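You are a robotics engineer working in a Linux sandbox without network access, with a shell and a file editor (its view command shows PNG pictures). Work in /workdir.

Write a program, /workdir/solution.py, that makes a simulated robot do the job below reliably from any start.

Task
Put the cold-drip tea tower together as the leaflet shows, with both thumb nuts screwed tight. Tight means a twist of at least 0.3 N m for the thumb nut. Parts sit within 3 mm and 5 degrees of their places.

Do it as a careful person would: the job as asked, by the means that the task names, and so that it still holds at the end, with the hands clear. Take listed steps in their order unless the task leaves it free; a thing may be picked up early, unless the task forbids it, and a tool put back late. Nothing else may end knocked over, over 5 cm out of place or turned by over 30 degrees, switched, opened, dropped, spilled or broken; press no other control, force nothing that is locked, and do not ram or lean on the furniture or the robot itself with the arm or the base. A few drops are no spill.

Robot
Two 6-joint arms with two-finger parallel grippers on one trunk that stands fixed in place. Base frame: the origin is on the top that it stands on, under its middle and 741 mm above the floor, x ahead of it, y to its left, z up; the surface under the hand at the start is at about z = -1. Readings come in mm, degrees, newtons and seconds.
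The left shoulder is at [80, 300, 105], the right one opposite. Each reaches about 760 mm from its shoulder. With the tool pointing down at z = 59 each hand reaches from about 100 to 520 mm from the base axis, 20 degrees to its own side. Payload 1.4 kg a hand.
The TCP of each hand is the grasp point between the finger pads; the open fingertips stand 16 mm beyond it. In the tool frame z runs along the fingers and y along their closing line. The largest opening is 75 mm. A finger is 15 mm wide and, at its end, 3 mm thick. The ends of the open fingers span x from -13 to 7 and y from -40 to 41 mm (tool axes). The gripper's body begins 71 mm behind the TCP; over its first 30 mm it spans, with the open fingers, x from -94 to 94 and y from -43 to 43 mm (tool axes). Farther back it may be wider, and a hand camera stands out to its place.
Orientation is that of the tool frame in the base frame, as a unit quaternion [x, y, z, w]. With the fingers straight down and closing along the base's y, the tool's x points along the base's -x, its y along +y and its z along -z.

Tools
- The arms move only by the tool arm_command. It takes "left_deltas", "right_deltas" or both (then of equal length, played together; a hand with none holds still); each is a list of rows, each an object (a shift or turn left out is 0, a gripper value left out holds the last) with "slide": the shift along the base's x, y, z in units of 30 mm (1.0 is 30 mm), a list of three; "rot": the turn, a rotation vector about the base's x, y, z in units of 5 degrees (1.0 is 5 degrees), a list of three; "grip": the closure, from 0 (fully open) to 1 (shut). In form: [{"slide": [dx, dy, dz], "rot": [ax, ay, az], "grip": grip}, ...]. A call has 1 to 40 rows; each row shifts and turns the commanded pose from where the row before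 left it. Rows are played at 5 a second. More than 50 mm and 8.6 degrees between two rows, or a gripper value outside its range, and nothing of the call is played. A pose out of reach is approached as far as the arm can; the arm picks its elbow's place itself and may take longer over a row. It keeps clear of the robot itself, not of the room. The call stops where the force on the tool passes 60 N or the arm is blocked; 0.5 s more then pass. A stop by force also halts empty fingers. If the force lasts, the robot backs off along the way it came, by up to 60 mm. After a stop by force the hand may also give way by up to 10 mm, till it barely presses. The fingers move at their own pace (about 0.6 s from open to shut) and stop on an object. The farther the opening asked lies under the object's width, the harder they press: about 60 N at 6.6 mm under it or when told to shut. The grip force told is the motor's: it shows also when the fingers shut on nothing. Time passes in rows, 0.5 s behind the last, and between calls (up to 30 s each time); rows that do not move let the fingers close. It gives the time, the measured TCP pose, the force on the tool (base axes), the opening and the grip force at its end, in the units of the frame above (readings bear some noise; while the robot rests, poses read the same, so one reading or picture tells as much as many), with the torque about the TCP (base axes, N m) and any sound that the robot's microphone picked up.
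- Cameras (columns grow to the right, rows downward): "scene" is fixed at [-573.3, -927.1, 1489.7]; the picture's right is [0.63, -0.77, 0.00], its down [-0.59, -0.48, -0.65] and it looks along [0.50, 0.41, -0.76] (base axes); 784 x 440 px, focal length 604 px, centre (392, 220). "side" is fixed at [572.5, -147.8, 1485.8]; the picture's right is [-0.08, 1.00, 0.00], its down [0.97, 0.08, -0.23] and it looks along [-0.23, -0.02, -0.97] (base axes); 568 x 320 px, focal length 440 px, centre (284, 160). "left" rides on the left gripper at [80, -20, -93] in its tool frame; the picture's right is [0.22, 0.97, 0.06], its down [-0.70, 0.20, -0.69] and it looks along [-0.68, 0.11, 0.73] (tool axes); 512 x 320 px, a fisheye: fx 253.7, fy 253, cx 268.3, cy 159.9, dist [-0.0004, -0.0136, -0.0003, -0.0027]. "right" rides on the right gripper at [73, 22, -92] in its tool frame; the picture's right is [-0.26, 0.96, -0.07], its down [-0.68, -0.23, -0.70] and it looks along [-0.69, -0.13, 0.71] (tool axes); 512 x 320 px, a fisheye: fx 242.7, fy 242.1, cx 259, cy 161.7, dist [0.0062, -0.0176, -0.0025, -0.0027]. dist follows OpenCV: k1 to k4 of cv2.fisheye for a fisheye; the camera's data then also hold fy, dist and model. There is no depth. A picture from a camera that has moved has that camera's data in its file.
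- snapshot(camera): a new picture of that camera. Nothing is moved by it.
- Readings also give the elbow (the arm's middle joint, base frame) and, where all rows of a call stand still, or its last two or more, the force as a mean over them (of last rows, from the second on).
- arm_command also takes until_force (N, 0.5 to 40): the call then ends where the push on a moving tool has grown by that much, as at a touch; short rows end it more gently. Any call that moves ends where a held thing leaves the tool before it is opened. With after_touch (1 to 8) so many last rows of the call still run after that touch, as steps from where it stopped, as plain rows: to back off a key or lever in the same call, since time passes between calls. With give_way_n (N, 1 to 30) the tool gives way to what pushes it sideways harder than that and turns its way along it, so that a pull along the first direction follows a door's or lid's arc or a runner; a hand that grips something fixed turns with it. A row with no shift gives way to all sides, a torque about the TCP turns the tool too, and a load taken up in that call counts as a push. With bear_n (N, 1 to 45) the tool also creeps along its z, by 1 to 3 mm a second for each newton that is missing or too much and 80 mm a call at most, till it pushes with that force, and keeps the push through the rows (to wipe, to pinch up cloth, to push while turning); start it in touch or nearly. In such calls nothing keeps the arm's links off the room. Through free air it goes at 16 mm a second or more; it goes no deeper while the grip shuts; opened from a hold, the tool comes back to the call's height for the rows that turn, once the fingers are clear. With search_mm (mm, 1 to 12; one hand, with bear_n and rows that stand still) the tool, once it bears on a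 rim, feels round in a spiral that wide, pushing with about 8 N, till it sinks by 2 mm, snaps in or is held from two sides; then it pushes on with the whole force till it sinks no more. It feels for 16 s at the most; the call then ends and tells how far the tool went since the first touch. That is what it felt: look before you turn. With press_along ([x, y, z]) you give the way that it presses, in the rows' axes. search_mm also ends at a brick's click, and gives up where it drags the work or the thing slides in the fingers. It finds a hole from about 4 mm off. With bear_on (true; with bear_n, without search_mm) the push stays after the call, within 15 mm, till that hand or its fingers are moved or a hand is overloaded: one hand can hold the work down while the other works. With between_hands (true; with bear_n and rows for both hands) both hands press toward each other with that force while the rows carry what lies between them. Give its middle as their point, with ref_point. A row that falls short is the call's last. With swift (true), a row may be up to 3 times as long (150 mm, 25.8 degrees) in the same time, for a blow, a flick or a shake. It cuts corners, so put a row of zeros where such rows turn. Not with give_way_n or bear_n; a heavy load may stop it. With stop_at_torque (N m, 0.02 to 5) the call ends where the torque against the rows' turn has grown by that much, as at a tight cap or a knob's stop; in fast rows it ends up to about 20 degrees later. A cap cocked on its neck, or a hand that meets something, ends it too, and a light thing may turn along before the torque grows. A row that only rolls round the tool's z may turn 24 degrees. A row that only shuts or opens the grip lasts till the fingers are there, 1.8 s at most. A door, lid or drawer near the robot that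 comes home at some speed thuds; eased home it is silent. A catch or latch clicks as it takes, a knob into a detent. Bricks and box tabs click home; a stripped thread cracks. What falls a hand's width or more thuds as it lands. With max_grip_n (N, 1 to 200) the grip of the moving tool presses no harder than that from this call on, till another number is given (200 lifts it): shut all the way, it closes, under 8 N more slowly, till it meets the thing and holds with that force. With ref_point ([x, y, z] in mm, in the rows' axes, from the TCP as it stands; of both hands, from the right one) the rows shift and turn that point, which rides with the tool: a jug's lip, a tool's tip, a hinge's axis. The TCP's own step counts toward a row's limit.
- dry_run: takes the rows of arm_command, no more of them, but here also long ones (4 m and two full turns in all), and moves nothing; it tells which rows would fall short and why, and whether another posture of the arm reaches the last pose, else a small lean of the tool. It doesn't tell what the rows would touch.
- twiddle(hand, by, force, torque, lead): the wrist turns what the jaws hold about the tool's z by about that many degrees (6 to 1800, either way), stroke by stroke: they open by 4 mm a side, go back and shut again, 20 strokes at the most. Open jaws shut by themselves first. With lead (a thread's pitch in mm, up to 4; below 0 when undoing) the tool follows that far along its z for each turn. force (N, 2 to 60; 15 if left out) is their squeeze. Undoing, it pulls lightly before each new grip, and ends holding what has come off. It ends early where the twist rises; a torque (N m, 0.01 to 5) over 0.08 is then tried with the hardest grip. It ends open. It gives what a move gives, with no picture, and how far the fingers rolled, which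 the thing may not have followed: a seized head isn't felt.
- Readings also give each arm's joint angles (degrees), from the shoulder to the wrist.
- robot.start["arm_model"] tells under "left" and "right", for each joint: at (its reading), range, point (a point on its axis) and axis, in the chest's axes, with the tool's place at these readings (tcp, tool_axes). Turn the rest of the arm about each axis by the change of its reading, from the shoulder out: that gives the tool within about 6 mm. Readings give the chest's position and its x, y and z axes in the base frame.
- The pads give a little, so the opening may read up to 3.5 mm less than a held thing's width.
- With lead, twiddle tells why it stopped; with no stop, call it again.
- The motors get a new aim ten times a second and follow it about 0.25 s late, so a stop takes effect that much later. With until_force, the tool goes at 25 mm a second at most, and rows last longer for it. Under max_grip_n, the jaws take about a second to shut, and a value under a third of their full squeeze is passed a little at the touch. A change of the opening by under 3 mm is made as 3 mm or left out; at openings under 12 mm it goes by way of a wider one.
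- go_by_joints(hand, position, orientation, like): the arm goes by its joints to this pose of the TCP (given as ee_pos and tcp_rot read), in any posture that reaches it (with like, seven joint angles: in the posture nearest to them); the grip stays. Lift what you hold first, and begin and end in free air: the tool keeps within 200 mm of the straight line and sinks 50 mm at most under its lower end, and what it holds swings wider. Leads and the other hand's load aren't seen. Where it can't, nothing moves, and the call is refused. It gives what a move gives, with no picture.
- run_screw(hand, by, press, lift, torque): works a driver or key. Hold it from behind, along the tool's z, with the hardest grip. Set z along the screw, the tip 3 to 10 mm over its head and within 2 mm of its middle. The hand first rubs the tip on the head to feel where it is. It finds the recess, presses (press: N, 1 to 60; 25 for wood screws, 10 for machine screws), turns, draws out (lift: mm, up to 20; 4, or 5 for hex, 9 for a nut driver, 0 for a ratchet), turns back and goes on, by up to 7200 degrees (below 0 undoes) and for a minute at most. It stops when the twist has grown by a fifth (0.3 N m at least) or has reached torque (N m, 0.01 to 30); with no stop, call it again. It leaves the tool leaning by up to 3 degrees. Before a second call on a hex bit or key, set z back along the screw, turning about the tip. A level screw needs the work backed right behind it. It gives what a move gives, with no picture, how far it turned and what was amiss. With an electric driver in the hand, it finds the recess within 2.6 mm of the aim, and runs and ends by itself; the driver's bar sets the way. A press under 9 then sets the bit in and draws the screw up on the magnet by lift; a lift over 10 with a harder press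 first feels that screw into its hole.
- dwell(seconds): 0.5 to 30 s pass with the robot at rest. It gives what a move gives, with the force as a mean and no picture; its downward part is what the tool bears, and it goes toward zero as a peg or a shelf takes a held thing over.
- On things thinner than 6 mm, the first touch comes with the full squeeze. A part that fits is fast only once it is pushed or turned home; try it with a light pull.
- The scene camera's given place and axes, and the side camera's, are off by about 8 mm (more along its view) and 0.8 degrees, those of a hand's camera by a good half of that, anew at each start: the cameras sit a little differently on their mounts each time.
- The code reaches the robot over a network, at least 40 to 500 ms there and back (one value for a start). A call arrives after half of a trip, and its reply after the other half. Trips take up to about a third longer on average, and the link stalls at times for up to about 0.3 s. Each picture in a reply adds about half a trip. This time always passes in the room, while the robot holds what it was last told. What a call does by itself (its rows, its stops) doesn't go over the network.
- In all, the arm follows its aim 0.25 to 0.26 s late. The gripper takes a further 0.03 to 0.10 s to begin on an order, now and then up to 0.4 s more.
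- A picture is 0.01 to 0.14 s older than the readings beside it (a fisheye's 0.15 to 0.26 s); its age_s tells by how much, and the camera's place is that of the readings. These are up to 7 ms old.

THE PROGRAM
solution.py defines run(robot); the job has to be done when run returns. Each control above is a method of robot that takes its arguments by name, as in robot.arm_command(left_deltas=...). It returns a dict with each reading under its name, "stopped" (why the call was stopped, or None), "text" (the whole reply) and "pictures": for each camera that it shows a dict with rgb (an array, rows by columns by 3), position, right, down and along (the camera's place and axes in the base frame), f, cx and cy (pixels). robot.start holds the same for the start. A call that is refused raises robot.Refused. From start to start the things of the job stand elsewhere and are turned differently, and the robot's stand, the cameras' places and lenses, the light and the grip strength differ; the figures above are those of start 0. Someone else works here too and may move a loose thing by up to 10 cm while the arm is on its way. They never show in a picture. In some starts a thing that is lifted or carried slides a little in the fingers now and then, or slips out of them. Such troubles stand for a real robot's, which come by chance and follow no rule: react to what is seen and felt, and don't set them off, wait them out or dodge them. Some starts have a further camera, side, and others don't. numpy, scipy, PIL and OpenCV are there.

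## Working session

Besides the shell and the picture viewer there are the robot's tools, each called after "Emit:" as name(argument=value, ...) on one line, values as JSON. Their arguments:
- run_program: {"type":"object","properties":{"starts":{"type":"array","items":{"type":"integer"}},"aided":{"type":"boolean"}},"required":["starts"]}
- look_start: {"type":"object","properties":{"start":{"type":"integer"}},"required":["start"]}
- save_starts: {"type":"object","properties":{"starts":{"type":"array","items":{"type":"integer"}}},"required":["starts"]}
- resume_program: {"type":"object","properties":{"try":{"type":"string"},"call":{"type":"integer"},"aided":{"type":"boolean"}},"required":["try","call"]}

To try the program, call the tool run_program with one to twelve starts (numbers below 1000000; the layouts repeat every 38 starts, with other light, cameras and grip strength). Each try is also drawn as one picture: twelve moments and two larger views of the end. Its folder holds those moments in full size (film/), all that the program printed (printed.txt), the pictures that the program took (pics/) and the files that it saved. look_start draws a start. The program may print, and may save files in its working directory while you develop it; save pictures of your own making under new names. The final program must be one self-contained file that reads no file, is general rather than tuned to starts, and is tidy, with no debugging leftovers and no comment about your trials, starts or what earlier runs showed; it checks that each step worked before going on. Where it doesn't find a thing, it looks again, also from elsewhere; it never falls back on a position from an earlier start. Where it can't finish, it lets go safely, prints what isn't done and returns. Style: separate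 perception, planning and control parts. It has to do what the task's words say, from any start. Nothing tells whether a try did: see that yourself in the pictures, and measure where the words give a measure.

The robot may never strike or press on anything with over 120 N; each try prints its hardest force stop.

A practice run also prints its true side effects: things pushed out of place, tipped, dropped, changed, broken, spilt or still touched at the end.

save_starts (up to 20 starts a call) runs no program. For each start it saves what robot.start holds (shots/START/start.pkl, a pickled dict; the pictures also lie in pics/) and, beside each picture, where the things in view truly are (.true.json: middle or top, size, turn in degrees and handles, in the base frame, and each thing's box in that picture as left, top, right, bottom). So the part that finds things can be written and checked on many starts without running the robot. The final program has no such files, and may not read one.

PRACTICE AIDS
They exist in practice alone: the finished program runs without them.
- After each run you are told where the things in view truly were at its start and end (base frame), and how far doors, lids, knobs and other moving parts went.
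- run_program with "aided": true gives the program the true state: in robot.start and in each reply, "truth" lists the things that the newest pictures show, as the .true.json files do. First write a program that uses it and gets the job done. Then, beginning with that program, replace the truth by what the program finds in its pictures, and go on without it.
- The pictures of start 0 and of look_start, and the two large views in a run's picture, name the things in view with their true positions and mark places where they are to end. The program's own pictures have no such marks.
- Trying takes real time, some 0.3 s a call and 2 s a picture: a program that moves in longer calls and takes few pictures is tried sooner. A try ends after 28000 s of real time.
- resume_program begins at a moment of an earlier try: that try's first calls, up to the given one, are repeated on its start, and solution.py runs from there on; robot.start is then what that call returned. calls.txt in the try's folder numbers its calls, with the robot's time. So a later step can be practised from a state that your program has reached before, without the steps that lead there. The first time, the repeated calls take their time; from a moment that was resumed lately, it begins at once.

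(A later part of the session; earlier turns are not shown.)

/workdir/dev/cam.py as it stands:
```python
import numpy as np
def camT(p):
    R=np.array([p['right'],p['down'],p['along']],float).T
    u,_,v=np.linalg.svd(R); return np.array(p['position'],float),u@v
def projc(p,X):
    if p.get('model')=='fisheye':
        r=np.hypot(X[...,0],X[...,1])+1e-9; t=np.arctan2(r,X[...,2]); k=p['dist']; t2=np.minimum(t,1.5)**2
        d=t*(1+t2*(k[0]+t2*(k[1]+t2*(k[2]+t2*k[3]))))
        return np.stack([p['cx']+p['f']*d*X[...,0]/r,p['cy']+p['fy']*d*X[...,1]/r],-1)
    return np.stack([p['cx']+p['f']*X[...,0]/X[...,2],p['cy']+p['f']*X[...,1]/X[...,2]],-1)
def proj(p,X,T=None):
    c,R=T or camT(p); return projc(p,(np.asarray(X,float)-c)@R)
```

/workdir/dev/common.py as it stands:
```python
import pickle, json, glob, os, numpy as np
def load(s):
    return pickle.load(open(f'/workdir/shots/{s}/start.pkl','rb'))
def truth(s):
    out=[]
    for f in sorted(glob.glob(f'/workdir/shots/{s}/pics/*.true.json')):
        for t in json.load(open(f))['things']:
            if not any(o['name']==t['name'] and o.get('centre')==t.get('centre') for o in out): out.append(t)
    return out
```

```bash
cd /workdir && cat src/s_control.py src/t_scout.py
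```

```text
# =============================================================================
# Control: moving the arms and taking pictures
# =============================================================================

class Arm:
    """Moves one arm to true poses, making up for the lag of its soft joints."""

    LAG = np.array([0.1, 0.1, 0.08, 0.2, 0.25, 0.25]) * DEG
    MOST_ROWS = 40

    def __init__(self, robot, belief, hand):
        self.robot, self.belief, self.hand, self.model = robot, belief, hand, belief.models[hand]
        self.reply, self.command = robot.start, self.model.rest
        self.read_joints, self.slack, self.lag = self.model.rest_joints, 0.0, np.zeros(6)

    @property
    def joints(self):
        return self.read_joints + self.slack * np.eye(6)[0]

    @property
    def tool(self):
        return self.belief.tool(self.hand, self.joints)

    @property
    def gap(self):
        return self.reply[self.hand + "_finger_gap"]

    @property
    def twist(self):
        """The torque against a clockwise turn, seen from above."""
        return self.reply[self.hand + "_moment"][2]

    def note(self, tool, passed=()):
        """Takes in a pose as read; the first joint, which bears no weight, trails within its play."""
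        q = self.model.solve(tool)[0]
        for change in np.diff([self.read_joints[0], *passed, q[0]]):
            self.slack = np.clip(self.slack - change, -ArmModel.PLAY[0], ArmModel.PLAY[0])
        self.belief.arm_moved(self.hand, joint_distance(q, self.read_joints))
        self.read_joints = q

    def send(self, rows, passed=(), **options):
        """Plays rows and tells whether all of them ran."""
        try:
            self.reply = self.robot.arm_command(**{self.hand + "_deltas": rows}, **options)
        except self.robot.Refused as refusal:
            self.command = read_pose(self.reply, self.hand)
            raise Trouble(f"the robot refused a move: {refusal}") from refusal
        self.note(read_pose(self.reply, self.hand), passed)
        if self.reply["stopped"] or "out of reach" in self.reply["text"]:
            self.command, self.lag = read_pose(self.reply, self.hand), np.zeros(6)
            return False
        return True

    def rests_freely(self):
        """An arm in free air shows where its command lies, which a stop of either arm may have changed."""
        step = step_between(self.command, self.model.tool(self.read_joints + self.lag))
        self.command = nudged(self.command, step * (0.3 if norm(step[:3]) + 200 * norm(step[3:]) < 7 else 0.9))

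    def play(self, joints, **options):
        """Passes through postures, one a row, and tells whether it got to the last."""
        bias = self.model.solve(self.command)[0] - self.joints - self.lag
        bias, before, aims = np.clip(bias, -1.5 * DEG, 1.5 * DEG), self.joints, []
        for q in joints:
            self.lag = np.clip(self.lag + 0.7 * (q - before), -self.LAG, self.LAG)
            bias, before = bias * np.exp(-joint_distance(q, before) / 60), q
            aims.append(q + self.lag + bias)
        rows, command = [], self.command
        for aim in self.model.tool(aims):
            step, command = step_between(command, aim), aim
            count = 1 + int(max(norm(step[:3]) / 49, norm(step[3:]) / (8.5 * DEG)))
            rows += count * [{"slide": (step[:3] / count / 30).tolist(), "rot": (step[3:] / count / (5 * DEG)).tolist()}]
        self.command = command
        return all(self.send(rows[i:i + self.MOST_ROWS], joints[i:i + self.MOST_ROWS - 1, 0], **options)
                   for i in range(0, len(rows), self.MOST_ROWS))

    def glide(self, goal, pace=5.0, **options):
        """Moves the tool in a straight line and tells whether it got there."""
        start = self.tool
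        step = step_between(start, goal)
        count = 1 + int(max(norm(step[:3]), 100 * norm(step[3:])) / pace)
        return self.trace(nudged(start, np.outer(np.arange(1, count + 1) / count, step)), **options)

    def trace(self, tools, **options):
        joints, room = self.belief.joints_for(self.hand, tools)
        if room.min() < min(self.belief.joints_for(self.hand, self.tool)[1], 0) - 2 * DEG:
            raise Trouble(f"a move is out of the {self.hand} arm's reach")
        return self.play(joints, **options)

    def settle(self, goal, tolerance, point=PAD, tries=4):
        """Corrects the pose until a point of the tool reads within a tolerance of its goal."""
        for _ in range(tries):
            if norm((apply(self.tool, point) - apply(goal, point)) * [1, 1, 0.4]) < tolerance:
                break
            self.glide(nudged(self.tool, 0.75 * step_between(self.tool, goal)))

    def open_to(self, gap):
        self.send([{"grip": float(np.clip(1 - gap / 75, 0, 1))}])

    def shut(self, squeeze):
        self.send([{"grip": 1.0}], max_grip_n=squeeze)


class Rig:
    """Both arms and their cameras, with all that is known about the scene."""

    SETTLING_TIME = 0.4

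    def __init__(self, robot):
        self.robot, self.belief = robot, Belief(robot.start)
        self.tracker, self.heaps = Tracker(self.belief), {"room": unknown_room()}
        self.arms = {hand: Arm(robot, self.belief, hand) for hand in HANDS}
        self.lenses = {hand: Lens(robot.start["pictures"][hand]) for hand in HANDS}
        self.finger_looks = dict.fromkeys(HANDS, 4)

    @property
    def joints(self):
        return {hand: arm.joints for hand, arm in self.arms.items()}

    def frame(self, part):
        return self.belief.frame(part, self.joints)

    def held(self, hand):
        return next((part for part in self.belief.kit if part.carrier == hand), None)

    def nearest_hand(self, part):
        return min(HANDS, key=lambda hand: norm((self.arms[hand].tool - self.frame(part))[:3, 3]))

    def workspace(self, hand):
        return Workspace(self.belief, list(self.heaps.values()), hand, self.joints)

    def planner(self, variety=0):
        return Planner([self.workspace(hand).with_other(parked(other_hand(hand))) for hand in HANDS], variety)

    def go(self, hand, goal):
        """Takes an arm, with what it holds, to a posture."""
        arm, part = self.arms[hand], self.held(hand)
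        if joint_distance(arm.joints, goal) < 12:
            return
        load = moved(self.belief.local(part), part.shape.body * self.belief.scale) if part else None
        path = self.workspace(hand).path(arm.joints, goal, arm.gap, load)
        if path is None:
            raise Trouble(f"there is no clear way for the {hand} arm")
        if not arm.play(path):
            raise Trouble(f"the {hand} arm was stopped on its way: {arm.reply['stopped']}")
        arm.rests_freely()

    def reach(self, hand, tool):
        q, room = self.belief.joints_for(hand, tool)
        if room < -1 * DEG:
            raise Trouble(f"a pose is out of the {hand} arm's reach")
        self.go(hand, q)

    def park(self, hand):
        self.go(hand, parked(hand))

    def withdraw(self, hand):
        """Takes open fingers away from what they stand at, by the clearest straight way."""
        arm, space = self.arms[hand], self.workspace(hand)
        ways = np.array(ways_out(arm.tool))
        tools = shifted(arm.tool, np.r_[ways, (ways[:1] + ways[1:]) / 2][:, None] * np.linspace(0.2, 1.8, 9)[:, None])
        q, room = self.belief.joints_for(hand, tools)
        margins = space.margins(q.reshape(-1, 6), arm.gap) + [0, 0, 0, 0, 20, 20]
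        margins = margins.min(1).reshape(room.shape)
        merit = 3 * np.minimum.accumulate(margins, 1).clip(None, 4) + margins.clip(None, 20) + 0.1 * np.arange(9)
        reached = np.minimum.accumulate(room, 1) > min(self.belief.joints_for(hand, arm.tool)[1] - 0.5 * DEG, 0)
        if reached.any() and margins[:, 0].min() < 25:
            arm.glide(tools[reached][merit[reached].argmax()])

    def view(self, hand, picture=None):
        return View(hand, self.lenses[hand], self.joints, {name: arm.gap for name, arm in self.arms.items()}, picture)

    def look(self, hand, unsure=()):
        """Takes a picture and brings the belief up to date with it."""
        time.sleep(self.SETTLING_TIME)
        arm, shot = self.arms[hand], self.robot.snapshot(camera=hand)["pictures"][hand]
        arm.note(camera_pose(shot) @ inverse(arm.model.bracket))
        view = self.view(hand, Picture(shot["rgb"]))
        if self.finger_looks[hand]:
            self.tracker.fit(view, [FINGERS])
            self.finger_looks[hand] -= int(view.match(FINGERS).seen)
        self.tracker.update(view, unsure)
        return view


# =============================================================================
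# Control: looking round
# =============================================================================

class Gone(Trouble):
    """A part is not where it was believed to be."""

    def __init__(self, part):
        super().__init__(f"the {part.kind} is not where it was")
        self.part = part


class Lost(Trouble):
    """A part has been looked for everywhere in vain."""


class Scout:
    """Takes the hand cameras over the table to find the parts and the free room."""

    WHOLE_TABLE = grid((30, -700), (660, 720), 45).reshape(-1, 3)
    TALLEST_PART = 105.0

    def __init__(self, rig):
        self.rig, self.belief, self.tracker = rig, rig.belief, rig.tracker
        self.views, self.region, self.rng = [], True, np.random.default_rng(0)

    def sweep(self, hand, spots, most, least_gain, views, unsure=()):
        """Takes pictures of spots from new places for as long as they add enough to the given views."""
        rig, views = self.rig, list(views)
        if not len(spots):
            return
        rig.park(other_hand(hand))
        viewpoints = Viewpoints(rig.workspace(hand), rig.view(hand), self.rng)
        for _ in range(most):
            posture, gain = viewpoints.best(spots, views, rig.joints[hand])
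            if gain < least_gain:
                break
            rig.go(hand, posture)
            views.append(rig.look(hand, unsure))
            self.views.append(views[-1])

    def sweep_both(self, spots, most, least_gain, border=0.0):
        for hand in sorted(HANDS, key=lambda hand: -joint_distance(self.rig.joints[hand], parked(hand))):
            own = spots[:, 1] * (1 if hand == "left" else -1) >= -border
            self.sweep(hand, spots[own], most, least_gain, self.views)

    def finder(self):
        return Finder(self.tracker, self.views, self.region)

    def survey(self):
        """Finds the base from high up, then the other parts from nearer by."""
        rig, belief = self.rig, self.belief
        for hand, arm in rig.arms.items():
            self.tracker.fit(rig.view(hand, Picture(rig.robot.start["pictures"][hand]["rgb"])), [FINGERS])
            arm.trace(rising(belief, hand, arm.joints), until_force=25)
            rig.park(hand)
        for most in (6, 3, 3):
            self.sweep_both(self.WHOLE_TABLE, most, 0, border=120)
            self.finder().locate([belief.base])
            if belief.base.located:
                break
        else:
            raise Trouble("the tower's base is nowhere to be seen")
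        for hand in HANDS[::-1]:
            slab = apply(rig.frame(belief.base), grid((-120, -70), (120, 70), 35).reshape(-1, 3) + SLAB_TOP * EZ)
            self.sweep(hand, slab, 3, 0.12 * len(slab), [view for view in self.views if view.hand == hand])
        rig.heaps["unseen parts"] = Heap(True, self.TALLEST_PART, self.TALLEST_PART)
        for attempt in range(4):
            if attempt:
                self.sweep_open_ground(self.WHOLE_TABLE, 3)
            if self.search(belief.kit[1:], fallen=attempt > 1, measure_room=True):
                break
        else:
            raise Trouble("not to be seen: " + ", ".join(part.kind for part in belief.kit if not part.located))
        self.review()
        rig.heaps, self.views = {"room": measured_room(self.finder(), 30)}, []

    def sweep_open_ground(self, area, most):
        area = area[(at_cells(self.rig.heaps["room"].side, area) > -60) & (area[:, 0] > 0)]
        self.sweep_both(area, most, 0.08 * len(area) * (not self.views), border=100)

    def search(self, parts, fallen, measure_room=False):
        """Looks closer at whatever covers the table, and tells whether the parts were found."""
        small = [part for part in parts if part.shape.radius < 50]
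        finder = self.finder()
        finder.locate([part for part in parts if part not in small and not part.located])
        if measure_room:
            self.rig.heaps["room"] = measured_room(finder, 50)
        for part in small:
            part.carrier = None
        sites = [frame[:3, 3] for frame in self.finder().guesses("nut")[:len(small)]]
        sites += [part.local[:3, 3] for part in parts if part.located and part.kind == "board"]
        around = np.r_[np.c_[arc(45)[::28, :2], np.zeros(6)], [[0, 0, 95]]]
        self.sweep_both((np.reshape(sites, (-1, 1, 3)) + around).reshape(-1, 3), 5, 0.2 * len(around))
        self.finder().locate([part for part in parts if part not in small and not part.located])
        self.finder().locate(small, fallen)
        return all(part.located for part in parts)

    def confirm(self, hand, part):
        """Looks at a part from up to three new places, until it shows."""
        spots, self.views = apply(self.rig.frame(part), part.shape.body[:, :3] * self.belief.scale), []
        for _ in range(3):
            self.sweep(hand, spots, 1, 0, self.views, [part])
            if any(view.match(part).seen for view in self.views):
                return
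        if Match.pooled([view.match(part) for view in self.views]).missed:
            raise Gone(part)

    def check_neighbours(self, hand, part):
        """Makes sure of the parts around one, as far as they did not show in the last pictures."""
        for other in self.belief.parts:
            near = norm((self.rig.frame(other) - self.rig.frame(part))[:3, 3]) < 170 + part.shape.radius
            if near and other.carrier == TABLE and other.misses:
                self.confirm(hand, other)

    def find_again(self, part, last_seen):
        """Looks in ever wider circles round the pose from which a part has gone."""
        rig, belief, centre = self.rig, self.belief, last_seen[:2, 3]
        parts, part.carrier = [part], None
        away, height = norm(CELLS[..., :2] - centre), 350 if part is belief.base else self.TALLEST_PART
        rig.heaps["unseen parts"], self.views = Heap(away < 130 + part.shape.radius, height, height), []
        try:
            for reach in np.array([130, 130, 260, 500]) + part.shape.radius:
                self.region = away < 1.3 * reach
                self.sweep_open_ground(grid(centre - reach, centre + reach, reach / 4).reshape(-1, 3), 3)
                for other in belief.parts:
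                    together = {part.kind, other.kind} <= {"board", "sleeve"} and other.carrier == TABLE
                    if together and Match.pooled([view.match(other) for view in self.views]).missed:
                        parts, other.carrier = parts + [other], None
                if self.search(parts, fallen=True):
                    break
            else:
                raise Lost(f"the {part.kind} is nowhere to be seen")
        finally:
            del rig.heaps["unseen parts"], self.views[:]
        if part is belief.base and part.local[:3, 0] @ last_seen[:3, 0] < 0:
            part.local = part.local @ upright((0, 0, 0), np.pi)

    def review(self):
        """Goes through all views once more, now that it is known what they show."""
        belief = self.belief
        belief.covariance = np.diag(belief.SPREAD ** 2) / 4
        for part in belief.parts:
            belief.loosen(part, on_table(2, 1 * DEG))
        for view in self.views[::-1]:
            belief.arm_moved(view.hand, np.inf)
            self.tracker.fit(view, belief.parts)
        for hand in HANDS:
            for view in [view for view in self.views if view.hand == hand][-4:]:
                self.tracker.fit(view, [FINGERS])
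```

```bash
cd /workdir && cat dev/lib.py dev/h4.py dev/n.sh dev/ov.py
```

```text
import os; os.environ['OPENBLAS_NUM_THREADS']='1'
import glob as _g
for _f in sorted(_g.glob('/workdir/src/*.py'))+['/workdir/dev/aid.py']: exec(compile(open(_f).read(),_f,'exec'))
import pickle,json,glob,os,sys,time
from common import load,truth
from cam import camT,proj,projc
from mont import mont
np.set_printoptions(precision=2,suppress=True,linewidth=200)
rpose=read_pose
def getlog(run): return pickle.load(open(f'/workdir/runs/{run}/log.pkl','rb'))
def logview(L,n):
    o=L[n][2]; d=o['rec']; shot=dict(o['pictures'][d['hand']])
    if isinstance(shot['rgb'],str): shot['rgb']=np.ascontiguousarray(cv2.imread(shot['rgb'])[...,::-1])
    return View(d['hand'],Lens(shot),d['joints'],d['gaps'],Picture(shot['rgb']))
def setparts(b,parts):
    for p,(k,c,l) in zip(b.kit,parts): p.carrier=b.kit[c] if isinstance(c,int) else c; p.local=l
def recview(L,n):
    d=L[n][2]['rec']; b=Belief(L[0][2]); b.covariance*=0; v=logview(L,n)
    if 'matches' in d:
        setparts(b,d['parts']); b.state=d['state'].copy(); v.matches={p:Match(*m) for p,m in zip(b.kit,d['matches'])}; return b,v
    P=[]
    for k,c,l in d['parts']: P.append([p for p in b.kit if p.kind==k and p not in P][0])
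    b.state[:62]=d['state'][:62]
    for i,(p,(k,c,l)) in enumerate(zip(P,d['parts'])): p.carrier=P[c] if isinstance(c,int) else c; p.local=l; b.state[p.slot]=d['state'][62+6*i:68+6*i]
    return b,v
def ck(run,tag='0'):
    d=pickle.load(open(f'/workdir/runs/{run}/ck_{tag}.pkl','rb')); b=Belief(getlog(run)[0][2]); setparts(b,d['parts']); b.state,b.covariance=d['state'],d['cov']; H={}
    for k,v in d['heaps'].items(): H[k]=Heap.__new__(Heap); H[k].__dict__.update(v)
    return b,H
def report(b,T):
    O=tobjs(T,tscale(T)); out=[]
    for p in b.kit:
        if not p.located: out.append(p.kind+':MISSING'); continue
        k,G=min(O,key=lambda o:norm(o[1][:2,3]-b.frame(p)[:2,3])+5*(o[0]!=p.kind)); d=norm(G[:2,3]-b.frame(p)[:2,3])
        out.append('%.0f'%d if k==p.kind and d<12 else '%s:?(%s %.0f)'%(p.kind,k,d))
    return ' '.join(out)
def profile(b,v,part,R,z0,z1,k=12):
    F,s=v.poses(b,[part])[part]; eye=inverse(F)[:3,3]; side=unit(np.cross(EZ,eye))
    x,z=np.meshgrid(np.arange(-R,R,1/k),np.arange(z1,z0,-1/k)); P=x[...,None]*side+z[...,None]*EZ
    u=v.lens.project(apply(F,P.reshape(-1,3)*s)).reshape(x.shape+(2,)).astype(np.float32)
    im=cv2.remap(np.clip(255*(v.picture.rgb[...,::-1]/255.)**.7,0,255).astype(np.uint8),u,None,cv2.INTER_CUBIC)
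    pts=part.shape.outline(eye/s)[0]; n=unit(eye*[1,1,0]); e=eye/s; t=(-e@n)/((pts-e)@n); q=e+t[:,None]*(pts-e)
    for p in q: cv2.circle(im,(int((p@side+R)*k),int((z1-p[2])*k)),1,(255,0,255),-1)
    for zz in range(int(np.ceil(z0/5)*5),int(z1),5): cv2.line(im,(0,int((z1-zz)*k)),(8,int((z1-zz)*k)),(0,255,255)); cv2.putText(im,str(zz),(10,int((z1-zz)*k)+4),0,.35,(0,255,255))
    return im
def world(st):
    s0=load(st); T=truth(st); b=Belief(s0); s=tscale(T); b.state[60]=s; b.state[61]=tlevel(T,s)
    for k,F in tobjs(T,s): b.put([p for p in b.kit if p.kind==k and not p.located][0],TABLE,F,on_table(1))
    reg=(TruthTerrain(T).distance((CELLS+20*EZ).reshape(-1,3)).reshape(CELLS.shape[:2])<8)|(CELLS[...,1]<min(-520,min(F[1,3] for k,F in tobjs(T,s))-70))
    return s0,T,b,[Heap(reg,150,295)]

import pickle,os,traceback
np.set_printoptions(precision=1,suppress=True,linewidth=200,floatmode='fixed')
def say(*a): open('notes.txt','a').write(' '.join(str(x) for x in a)+'\n')
_print=print
def print(*a): say('PRINT',*a); _print(*a)
class Spy:
    def __init__(s,r): s.r=r; s.start=r.start; s.Refused=r.Refused; s.log=[('start',{},r.start)]; s.last=r.start; s.truth=r.start.get('truth',[])
    def __getattr__(s,name):
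        def f(**k):
            o=getattr(s.r,name)(**k); c=dict(o); c['pictures']={}; c['real']=time.time()
            if name=='snapshot':
                os.makedirs('rgb',exist_ok=True); h=k['camera']; cv2.imwrite('rgb/%04d.png'%len(s.log),o['pictures'][h]['rgb'][...,::-1]); c['pictures'][h]={**o['pictures'][h],'rgb':os.path.abspath('rgb/%04d.png'%len(s.log))}
            s.log.append((name,k,c)); s.truth=o.get('truth',s.truth)
            if 'time' in o: s.last=o
            if o.get('stopped') or 'out of reach' in o['text'] or 'sound' in o['text'] or 'heard' in o['text']: say('  !!',len(s.log)-1,name,[l[:150] for l in o['text'].split('\n') if not l.startswith(('left_','right_','chest','time')) and 'joints allow' not in l])
            return o
        return f
def tcmp(rig,part):
    F=rig.frame(part); c=apply(F,(0,0,part.shape.height*rig.belief.scale/2)); T=[t for t in rig.robot.truth if KIND.get(t['name'])==part.kind]
    if not T: return ''
    t=min(T,key=lambda t:norm(np.array(t['centre'])-c)); return 'err%s%s'%(c-t['centre'],' tilt%s'%t['tilt'] if t.get('tilt') else '')
def placings(b): return [(p.kind,b.kit.index(p.carrier) if isinstance(p.carrier,Part) else p.carrier,p.local) for p in b.kit]
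_look=Rig.look
def look(s,hand,*a,**k):
    v=_look(s,hand,*a,**k); n=len(s.robot.log)-1; b=s.belief
    s.robot.log[-1][2]['rec']=dict(hand=hand,joints=v.joints,gaps=v.gaps,state=b.state.copy(),parts=placings(b),matches=[tuple(v.match(p)) for p in b.kit]); txt=''
    for p in b.parts:
        if p.carrier in HANDS or (a and p in a[0]):
            R=inverse(s.frame(b.base))@s.frame(p) if b.base.located else pose(); m=v.match(p)
            txt+=' | %s %d%%/%d %s lean %.1f %s'%(p.kind,100*m.share,m.length,R[:3,3]/b.scale,lean_of(R)/DEG,tcmp(s,p))
    if v.match(b.base).length: txt+=' | base %d%% %s'%(100*v.match(b.base).share,tcmp(s,b.base))
    say('  look',n,hand[0],'t%.0f gap%.1f'%(s.robot.last['time'],s.arms[hand].gap),np.array(s.arms[hand].reply[hand+'_wrist_force']),txt)
    return v
Rig.look=look
_send=Arm.send
def send(s,*a,**k):
    c=s.command; r=_send(s,*a,**k); s.robot.log[-1][2].update(cmd=c,lag=s.lag); return r
Arm.send=send
def checkpoint(rig,tag,**more):
    r=rig.robot; b=rig.belief
    d=dict(n=len(r.log)-1,state=b.state,cov=b.covariance,parts=placings(b),more=more,
           arms={h:{k:getattr(a,k) for k in('command','read_joints','slack','lag')} for h,a in rig.arms.items()},heaps={k:h.__dict__ for k,h in rig.heaps.items() if isinstance(k,str)})
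    pickle.dump(d,open('ck_%s.pkl'%tag,'wb')); say('CHECKPOINT',tag,d['n'])
def restore_belief(b,d):
    for p,(k,c,l) in zip(b.kit,d['parts']): p.carrier=b.kit[c] if isinstance(c,int) else c; p.local=l
    b.state,b.covariance=d['state'],d['cov']; H={}
    for k,v in d['heaps'].items(): H[k]=Heap.__new__(Heap); H[k].__dict__.update(v)
    return H
def resume(robot,run,tag):
    d=pickle.load(open('/workdir/runs/%s/ck_%s.pkl'%(run,tag),'rb')); L=pickle.load(open('/workdir/runs/%s/log.pkl'%run,'rb'))[:d['n']+1]
    robot.start=L[0][2]; robot.log=L; rig=Rig(robot); rig.heaps=restore_belief(rig.belief,d); rig.finger_looks=dict.fromkeys(HANDS,0)
    robot.last=[o for _,_,o in L if 'left_ee_pos' in o][-1]; robot.truth=[o.get('truth',[]) for _,_,o in L][-1]
    for h in HANDS: rig.arms[h].__dict__.update(d['arms'][h]); rig.arms[h].reply=robot.last
    return rig,d['more']
_run=run
def run(robot):
    spy=Spy(robot); t0=time.time()
    try: main(spy)
    except Exception: say(traceback.format_exc()); _print(traceback.format_exc()[-400:])
    finally:
        pickle.dump(spy.log,open('log.pkl','wb')); import resource; say('real',time.time()-t0,'MB',resource.getrusage(0).ru_maxrss//1024)
#!/bin/bash
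# n.sh RUN FROM TO
awk -v a=$2 -v b=$3 '/^  look|^  !!/{n=$2} n>=a && n<=b' /workdir/runs/$1/notes.txt | grep -v "^  survey\|CHECKPOINT\|^  File\|^    \|^Trace" | sed 's/in base//; s/  */ /g' | cut -c1-${4:-170}
from lib import *
L=getlog(sys.argv[1]); ims=[]
for n in map(int,sys.argv[2:]):
    b,v=recview(L,n); ims.append(overlay(v,b)); print(n,[(p.kind,'%.2f/%d'%m) for p,m in v.matches.items() if m.length])
ims=[cv2.resize(i,(896,560),interpolation=cv2.INTER_AREA) for i in ims]+[np.zeros((560,896,3),np.uint8)]*(len(ims)%2)
cv2.imwrite('/workdir/tmp/a.png',np.vstack([np.hstack(ims[i:i+2]) for i in range(0,len(ims),2)]))
```

```bash
cd /workdir && cat src/n_plans.py
```

```text
# =============================================================================
# Planning: the leaflet's steps, grasps and transfers
# =============================================================================

# Where a part's foot ends in the base's frame (x, z), the height at which it meets
# its guide, and how well it has to be lined up there.
Step = collections.namedtuple("Step", "name kind x z entry tolerance")
LOWER_DECK = POST_TOP + SHELF_THICKNESS
UPPER_DECK = LOWER_DECK + SLEEVE_LENGTH + SHELF_THICKNESS
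STEPS = [
    Step("carafe", "carafe", 0, RECESS_FLOOR, SLAB_TOP, 0.8),
    Step("lower shelf", "shelf", 0, POST_TOP, ROD_TOP, 0.7),
    Step("short beaker", "short beaker", 0, LOWER_DECK - BEAKER_FOOT, LOWER_DECK, 0.8),
    Step("leaf press", "press", 0, LOWER_DECK + 3, LOWER_DECK + 51, 1.0),
    Step("first sleeve", "sleeve", -ROD_X, LOWER_DECK, ROD_TOP, 0.6),
    Step("second sleeve", "sleeve", ROD_X, LOWER_DECK, ROD_TOP, 0.6),
    Step("upper shelf", "shelf", 0, UPPER_DECK - SHELF_THICKNESS, ROD_TOP, 0.7),
    Step("first thumb nut", "nut", -ROD_X, ROD_TOP - 7, ROD_TOP, 0.6),
    Step("second thumb nut", "nut", ROD_X, ROD_TOP - 7, ROD_TOP, 0.6),
    Step("tall beaker", "tall beaker", 0, UPPER_DECK - BEAKER_FOOT, UPPER_DECK, 0.8),
    Step("lid", "lid", 0, UPPER_DECK + 71, UPPER_DECK + 79, 0.8)]

# A part's width between the pads, the heights on it that the fingertips may come down to,
# and the squeeze.
Handle = collections.namedtuple("Handle", "width heights squeeze")
HANDLES = {"carafe": Handle(39, (70,), 30), "shelf": Handle(20, (2,), 200),
           "short beaker": Handle(50, (30, 40), 30), "tall beaker": Handle(58, (36, 50, 64), 30),
           "press": Handle(14, (50,), 200), "lid": Handle(16, (17.5,), 200),
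           "sleeve": Handle(18, (24, 38), 200), "nut": Handle(28, (2.5,), 200),
           "base": Handle(18, (35, 55, 75), 200)}
STAND_OFF, LIFT, HOVER = 55.0, 36.0, 10.0
TILTS = np.arange(-55, 76, 5) * DEG
NUT_GRIP, NUT_TILTS, NUT_HEADINGS = 4 * EZ, np.arange(25, 70, 10) * DEG, np.arange(180, -181, -2.5) * DEG

Transfer = collections.namedtuple("Transfer", "cost hand part grasp site")
PostHold = collections.namedtuple("PostHold", "hand tool way_out")
Stroke = collections.namedtuple("Stroke", "hand tilt first last")


class Site(collections.namedtuple("Site", "carrier local drop tolerance")):
    """A place for a part on the base or the table, which it comes down to over some height."""

    def frame(self, belief):
        return belief.carrier_frame(self.carrier, None) @ self.local


def site_of(step, belief):
    return Site(belief.base, pose(np.array([step.x, 0, step.z]) * belief.scale),
                (step.entry - step.z) * belief.scale, step.tolerance)


def opening(kind, scale, spare):
    return min(HANDLES[kind].width * scale + (0.7 if kind == "shelf" else 1) * spare, 75)


def hold(point, heading, tilt):
    """The tool pose with the pads over a point and the fingertips at its height."""
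    rotation = tool_rotation(heading, tilt)
    tips = (FINGER_OUTLINE[1:5] @ rotation[2]).min()
    return pose(np.subtract(point, np.r_[(rotation @ PAD)[:2], tips]), rotation)


def spins(kind):
    """The turns about its axis that leave a part the same."""
    return upright((0, 0, 0), np.arange(0, 360, 180 if kind == "shelf" else 7.5) * DEG)


def holds(kind, scale):
    """Tool poses in the frame of a standing part, and a cost for each."""
    if kind == "shelf":
        angles = np.array([45, 55, 65, 75, 90, 105, 115, 125, 135]) * DEG
        spots = [((26.8 * scale * np.cos(a), 26.8 * scale * np.sin(a), 2), a + side)
                 for a in angles for side in (-np.pi / 2, np.pi / 2)]
    else:
        spots = [((0, 0, height * scale), 0) for height in HANDLES[kind].heights]
    tools = np.array([hold(point, heading, tilt) for point, heading in spots for tilt in TILTS])
    return tools, np.tile(0.4 * (TILTS < 0) + 0.3 * (TILTS - 25 * DEG) ** 2, len(spots))


def fallen_holds(kind, scale):
    """The same for a part on its side; shallow holds keep the fingertips off the table."""
    choices = list(itertools.product(HANDLES[kind].heights, np.r_[-135:-30:10, 35:140:10] * DEG, (0, 3, 6)))
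    tools = [pose((height + 8) * scale * EZ, tool_rotation(0, tilt)) @ pose(-PAD - short * EZ)
             for height, tilt, short in choices]
    return np.array(tools), np.array([0.1 * short + 0.4 * (tilt < 0) for _, tilt, short in choices])


def backed(tools, distance):
    return shifted(tools, -distance * tools[..., :3, 2])


def worst_strain(stages, where=True):
    """The greatest strain over stages of (workspace, tool poses, opening)."""
    cost = np.where(where, np.zeros(stages[0][1].shape[:-2]), np.inf)
    for space, tools, gap in stages:
        cost = np.maximum(cost, space.strain(tools, gap, np.isfinite(cost)))
    return cost


def ways_out(tools):
    """Shifts by which open fingers may leave a part: up, along themselves, or level."""
    along = tools[..., :3, 2]
    return [32 * EZ + 0 * along, -45 * along, -40 * unit(along * [1, 1, 0]) + 6 * EZ]


def pick_strain(space, part, tools, where=True):
    scale = space.belief.scale
    stages = [(space, backed(tools, d), opening(part.kind, scale, 20)) for d in (0, 20, STAND_OFF)]
    stages.append((space.changed({part: None}), shifted(tools, LIFT * EZ), opening(part.kind, scale, 0)))
    return worst_strain(stages, where)


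def place_strain(space, part, site, tools, where=True):
    scale = space.belief.scale
    before, after = space.changed({part: None}), space.changed({part: site.frame(space.belief)})
    heights = np.linspace(site.drop + HOVER, 0, 2 + int(site.drop / 30))[:-1]
    stages = [(before, shifted(tools, z * EZ), opening(part.kind, scale, 0)) for z in heights]
    gap = opening(part.kind, scale, 14)
    cost = worst_strain(stages + [(after, tools, gap)], where)
    leave = [worst_strain([(after, shifted(tools, share * way), gap) for share in (1, 0.4)], np.isfinite(cost))
             for way in ways_out(tools)]
    return np.maximum(cost, np.min(leave, 0))


def plan_transfer(space, part, site, whim):
    """The best way for one hand to take a part to a site; whim gives a random cost for each hold."""
    belief, frame = space.belief, space.frames[part]
    tools, liking = (fallen_holds if has_fallen(frame) else holds)(part.kind, belief.scale)
    grasps, releases = (at @ spins(part.kind) @ tools[:, None] for at in (frame, site.frame(belief)))
    usable = (belief.joints_for(space.hand, grasps)[1] > 0) & (np.abs(grasps[..., 2, 1]) < 0.3)
    place = place_strain(space, part, site, releases, usable.any(1, keepdims=True)).min(1, keepdims=True)
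    pick = pick_strain(space, part, grasps, usable & np.isfinite(place))
    cost = liking[:, None] + place + pick + whim(pick.shape)
    return Transfer(cost.min(), space.hand, part, grasps.reshape(-1, 4, 4)[cost.argmin()], site)


def plan_release(space, part, site):
    """The strain and the tool pose for bringing a part to a site as it now sits in the hand."""
    tools = site.frame(space.belief) @ spins(part.kind) @ inverse(space.belief.local(part))
    cost = place_strain(space, part, site, tools)
    return cost.min(), tools[cost.argmin()]


def tool_for(part, local, goal, rotation):
    """The tool pose, turned about as given, that brings a held part to a goal."""
    if part.kind == "shelf":
        return max(goal @ spins(part.kind) @ inverse(local), key=lambda tool: (tool[:3, :3] * rotation).sum())
    axis = np.cross(rotation @ local[:3, 2], goal[:3, 2])
    rotation = turn(unit(axis) * np.arcsin(min(norm(axis), 1))) @ rotation
    return pose(goal[:3, 3] - rotation @ local[:3, 3], rotation)


def free_sites(space, part, near, lying):
    """Places on the table with room for a part and the fingers, the roomiest and nearest first.

    If asked for, places at which the part lies on its side follow those at which it stands.
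    """
    belief, chosen = space.belief, []
    spots = grid((170, -505), (545, 505), 25).reshape(-1, 3)
    others = [each for each in belief.parts if each.carrier == TABLE and each is not part]
    room = np.min([beside_parts(belief, others, spots)] + [at_cells(heap.side, spots) for heap in space.heaps], 0)
    room = room - part.shape.radius * belief.scale
    merit = np.minimum(room, 90) - norm(spots - near) / 6
    merit[room < (12 if part.kind == "shelf" else 30)] = -np.inf
    while len(chosen) < 8 and np.isfinite(merit.max()):
        chosen.append(spots[merit.argmax()])
        merit[norm(spots - chosen[-1]) < 90] = -np.inf
    yaws = (0, 90, 45, 135) if part.kind == "shelf" else (0,)
    frames = [upright(spot, yaw * DEG) for spot in chosen for yaw in yaws]
    for rest in itertools.islice(fallen_poses(part.kind, belief.scale), int(lying)):
        frames += [upright(spot, yaw * DEG) @ rest for spot in chosen[:4] for yaw in (180, 135, 225, 90, 270)]
    return [Site(TABLE, frame, 0.0, 4.0) for frame in frames]


class Planner:
    """Chooses hands and holds.  Each arm is planned for with the other one parked."""

    MIDDLE = np.array([320.0, 0.0, 0.0])

    def __init__(self, spaces, variety=0):
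        self.spaces, self.belief = spaces, spaces[0].belief
        self.whim = functools.partial(np.random.default_rng(variety).uniform, 0, 0.4 * variety)

    def direct(self, parts, site, elsewhere=None):
        plans = [plan_transfer(space.changed(elsewhere or {}), part, site, self.whim)
                 for space in self.spaces for part in parts]
        return min(plans, key=lambda plan: plan.cost)

    def can_grasp(self, parts):
        return any(np.isfinite(self.direct([part], Site(TABLE, self.belief.local(part), 0, 4)).cost) for part in parts)

    def route(self, parts, site):
        """The first transfer on the way of one of these parts to a site: direct, or by way of the table."""
        best = self.direct(parts, site)
        for part in parts:
            for stop in free_sites(self.spaces[0], part, self.MIDDLE, has_fallen(self.belief.frame(part))):
                if best.cost < 4.5:
                    break
                onward = self.direct([part], site, {part: stop.frame(self.belief)})
                if onward.cost + 2 < best.cost:
                    first = self.direct([part], stop)
                    best = min(best, first._replace(cost=max(first.cost, onward.cost) + 2), key=lambda plan: plan.cost)
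        return best if np.isfinite(best.cost) else None

    def post_holds(self, space, sides=(-ROD_X, ROD_X)):
        """Tool poses that hold a post of the base or a sleeve on it, their approaches and their strain."""
        belief = self.belief
        frame, gap = belief.frame(belief.base), opening("base", belief.scale, 20)
        sleeved = all(part.carrier is belief.base for part in belief.kit if part.kind == "sleeve")
        heights = HANDLES["base"].heights + (LOWER_DECK + 20, LOWER_DECK + 40) * sleeved
        tools = np.array([hold((0, 0, z * belief.scale), 0, tilt) for z in heights for tilt in np.r_[-55:90:10] * DEG])
        tools = np.array([frame @ pose(x * belief.scale * EX) @ spins("sleeve")[:, None] @ tools for x in sides])
        tools = tools.reshape(-1, 4, 4)
        there = space.strain(tools, gap)
        ways = np.array(ways_out(tools)[1:])
        costs = np.array([worst_strain([(space, shifted(tools, share * way), gap) for share in (1.3, 0.5)],
                                       np.isfinite(there)) for way in ways])
        return tools, 1.3 * ways[costs.argmin(0), np.arange(len(tools))], np.maximum(there, costs.min(0))

    def drag(self):
        """A hold on a post, and a clear shift that slides the base towards the middle of the table."""
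        belief, plans = self.belief, []
        frame = belief.frame(belief.base)
        others = [part for part in belief.parts if part.carrier == TABLE and part is not belief.base]
        outline = apply(frame, belief.scale * grid((-105, -60), (105, 60), 15).reshape(-1, 3))
        for space, angle in itertools.product(self.spaces, (0, -0.5, 0.5, -1, 1)):
            shift = 35 * turn_about(EZ, angle) @ unit((self.MIDDLE - frame[:3, 3]) * [1, 1, 0])
            if beside_parts(belief, others, outline + shift).min() > 10:
                tools, ways, cost = self.post_holds(space)
                tower = {part: shifted(at, shift) for part, at in space.frames.items() if part not in others}
                after = [(space.changed(tower), shifted(tools, shift + share * ways), 38) for share in (0, 1)]
                cost = cost + worst_strain(after, np.isfinite(cost)) + tools[:, 2, 3] / 100 + abs(angle)
                cost -= (tools[:, :3, 3] - frame[:3, 3]) @ unit(shift) / 100
                i = cost.argmin()
                plans.append((cost[i], PostHold(space.hand, tools[i], ways[i]), shift))
        cost, *plan = min(plans, key=lambda plan: plan[0], default=[np.inf])
        if not np.isfinite(cost):
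            raise Trouble("the tower is out of reach and cannot be pulled nearer")
        return plan

    def nut_centre(self, step):
        return apply(self.belief.frame(self.belief.base), np.array([step.x, 0, UPPER_DECK]) * self.belief.scale)

    def turns(self, space, step):
        """Tool poses on a step's nut for each tilt and heading, and which of them are clear."""
        centre = self.nut_centre(step) + NUT_GRIP
        turns = np.array([[hold(centre, heading, tilt) for heading in NUT_HEADINGS] for tilt in NUT_TILTS])
        stages = [(space, shifted(turns, z * EZ), 42) for z in (0, 28)]
        return turns, np.isfinite(worst_strain(stages, self.belief.joints_for(space.hand, turns)[1] > 2.5 * DEG))

    def strokes(self, space, turns, clear):
        """The longest stroke at each tilt, with its cost."""
        for tilt, strain in zip(NUT_TILTS, space.strain(turns, 42, clear)):
            run = longest_run(strain < 2.5)[:72]
            if len(run) > 12:
                yield strain[run].mean() + 100 / len(run), Stroke(space.hand, tilt, *NUT_HEADINGS[run[[0, -1]]])

    def free_stroke(self, step):
        """A long stroke of one hand on a step's nut."""
        plans = [plan for space in self.spaces for plan in self.strokes(space, *self.turns(space, step))]
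        return min(plans)[1] if plans else None

    def braced_stroke(self, step):
        """A hold of one hand on the tower, and a stroke of the other on a step's nut."""
        plans = []
        for space, other in (self.spaces, self.spaces[::-1]):
            turns, clear = self.turns(space, step)
            tools, ways, cost = self.post_holds(other)
            cost = cost + (norm((tools[:, :3, 3] - self.nut_centre(step))[:, :2]) < 50) + self.whim(len(cost))
            for _ in range(10 if clear.any() else 0):
                i = cost.argmin()
                if np.isfinite(cost[i]):
                    beside = space.with_other(self.belief.joints_for(other.hand, tools[i])[0])
                    plans += [(cost[i] + more, PostHold(other.hand, tools[i], ways[i]), stroke)
                              for more, stroke in self.strokes(beside, turns, clear)]
                cost[norm(backed(tools, 120)[:, :3, 3] - backed(tools[i], 120)[:3, 3]) < 60] = np.inf
        return min(plans, key=lambda plan: plan[0])[1:] if plans else None


def longest_run(flags):
    """The indices of the longest unbroken run of true values."""
    labels, count = ndimage.label(flags)
    return max((np.flatnonzero(labels == i + 1) for i in range(count)), key=len, default=[])
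```

```bash
cd /workdir && for s in 17 18 21; do echo == $s; grep -n "DROPPED\|PRINT\|STEP" runs/027_start$s/notes.txt | tail -14 | cut -c1-200; done
```

```text
== 17
191:STEP upper shelf t1164 cpu270
195:DROPPED [([165.0, 38.0, -1.0], 0), ([218.0, -156.0, 119.0], 0)]
196:PRINT upper shelf: the shelf is not where it was
211:STEP first thumb nut t1297 cpu280
215:DROPPED [([580.0, 106.0, 4.0], 0), ([461.0, 88.0, 6.0], 132)]
216:PRINT first thumb nut: the nut is not where it was
254:PRINT first thumb nut: the nut does not go in
289:PRINT first thumb nut: the nut does not go in
320:PRINT first thumb nut: the nut does not go in
351:PRINT first thumb nut: the nut does not go in
387:PRINT first thumb nut: the nut does not go in
418:PRINT first thumb nut: the nut does not go in
419:PRINT Giving up: the nut does not go in
424:PRINT Not done: first thumb nut, second thumb nut, tall beaker, lid
== 18
187:STEP upper shelf t1114 cpu378
201:STEP first thumb nut t1179 cpu384
205:DROPPED [([315.0, 569.0, 3.0], 0), ([434.0, 197.0, 3.0], 0)]
206:PRINT first thumb nut: the nut is not where it was
213:DROPPED [([315.0, 569.0, 3.0], 0), ([442.0, 209.0, 3.0], 0)]
214:PRINT first thumb nut: the nut is not where it was
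246:PRINT first thumb nut: the nut does not go in
262:PRINT first thumb nut: the nut sticks above its seat
278:PRINT first thumb nut: the nut sticks above its seat
294:PRINT first thumb nut: the nut sticks above its seat
310:PRINT first thumb nut: the nut sticks above its seat
311:PRINT Giving up: the nut sticks above its seat
327:PRINT While clearing the hands: the nut sticks above its seat
328:PRINT Not done: first thumb nut, second thumb nut, tall beaker, lid
== 21
157:STEP first thumb nut t867 cpu210
161:DROPPED [([574.0, 316.0, 7.0], 0), ([455.0, 207.0, 7.0], 0)]
162:PRINT first thumb nut: the nut is not where it was
177:STEP second thumb nut t983 cpu226
181:DROPPED [([560.0, 198.0, 9.0], 90), ([209.0, -10.0, 247.0], 0)]
182:PRINT second thumb nut: the nut is not where it was
211:PRINT second thumb nut: the nut does not go in
243:PRINT second thumb nut: the nut does not go in
274:PRINT second thumb nut: the nut does not go in
306:PRINT second thumb nut: the nut does not go in
334:PRINT second thumb nut: the nut does not go in
362:PRINT second thumb nut: the nut does not go in
363:PRINT Giving up: the nut does not go in
368:PRINT Not done: second thumb nut, tall beaker, lid
```

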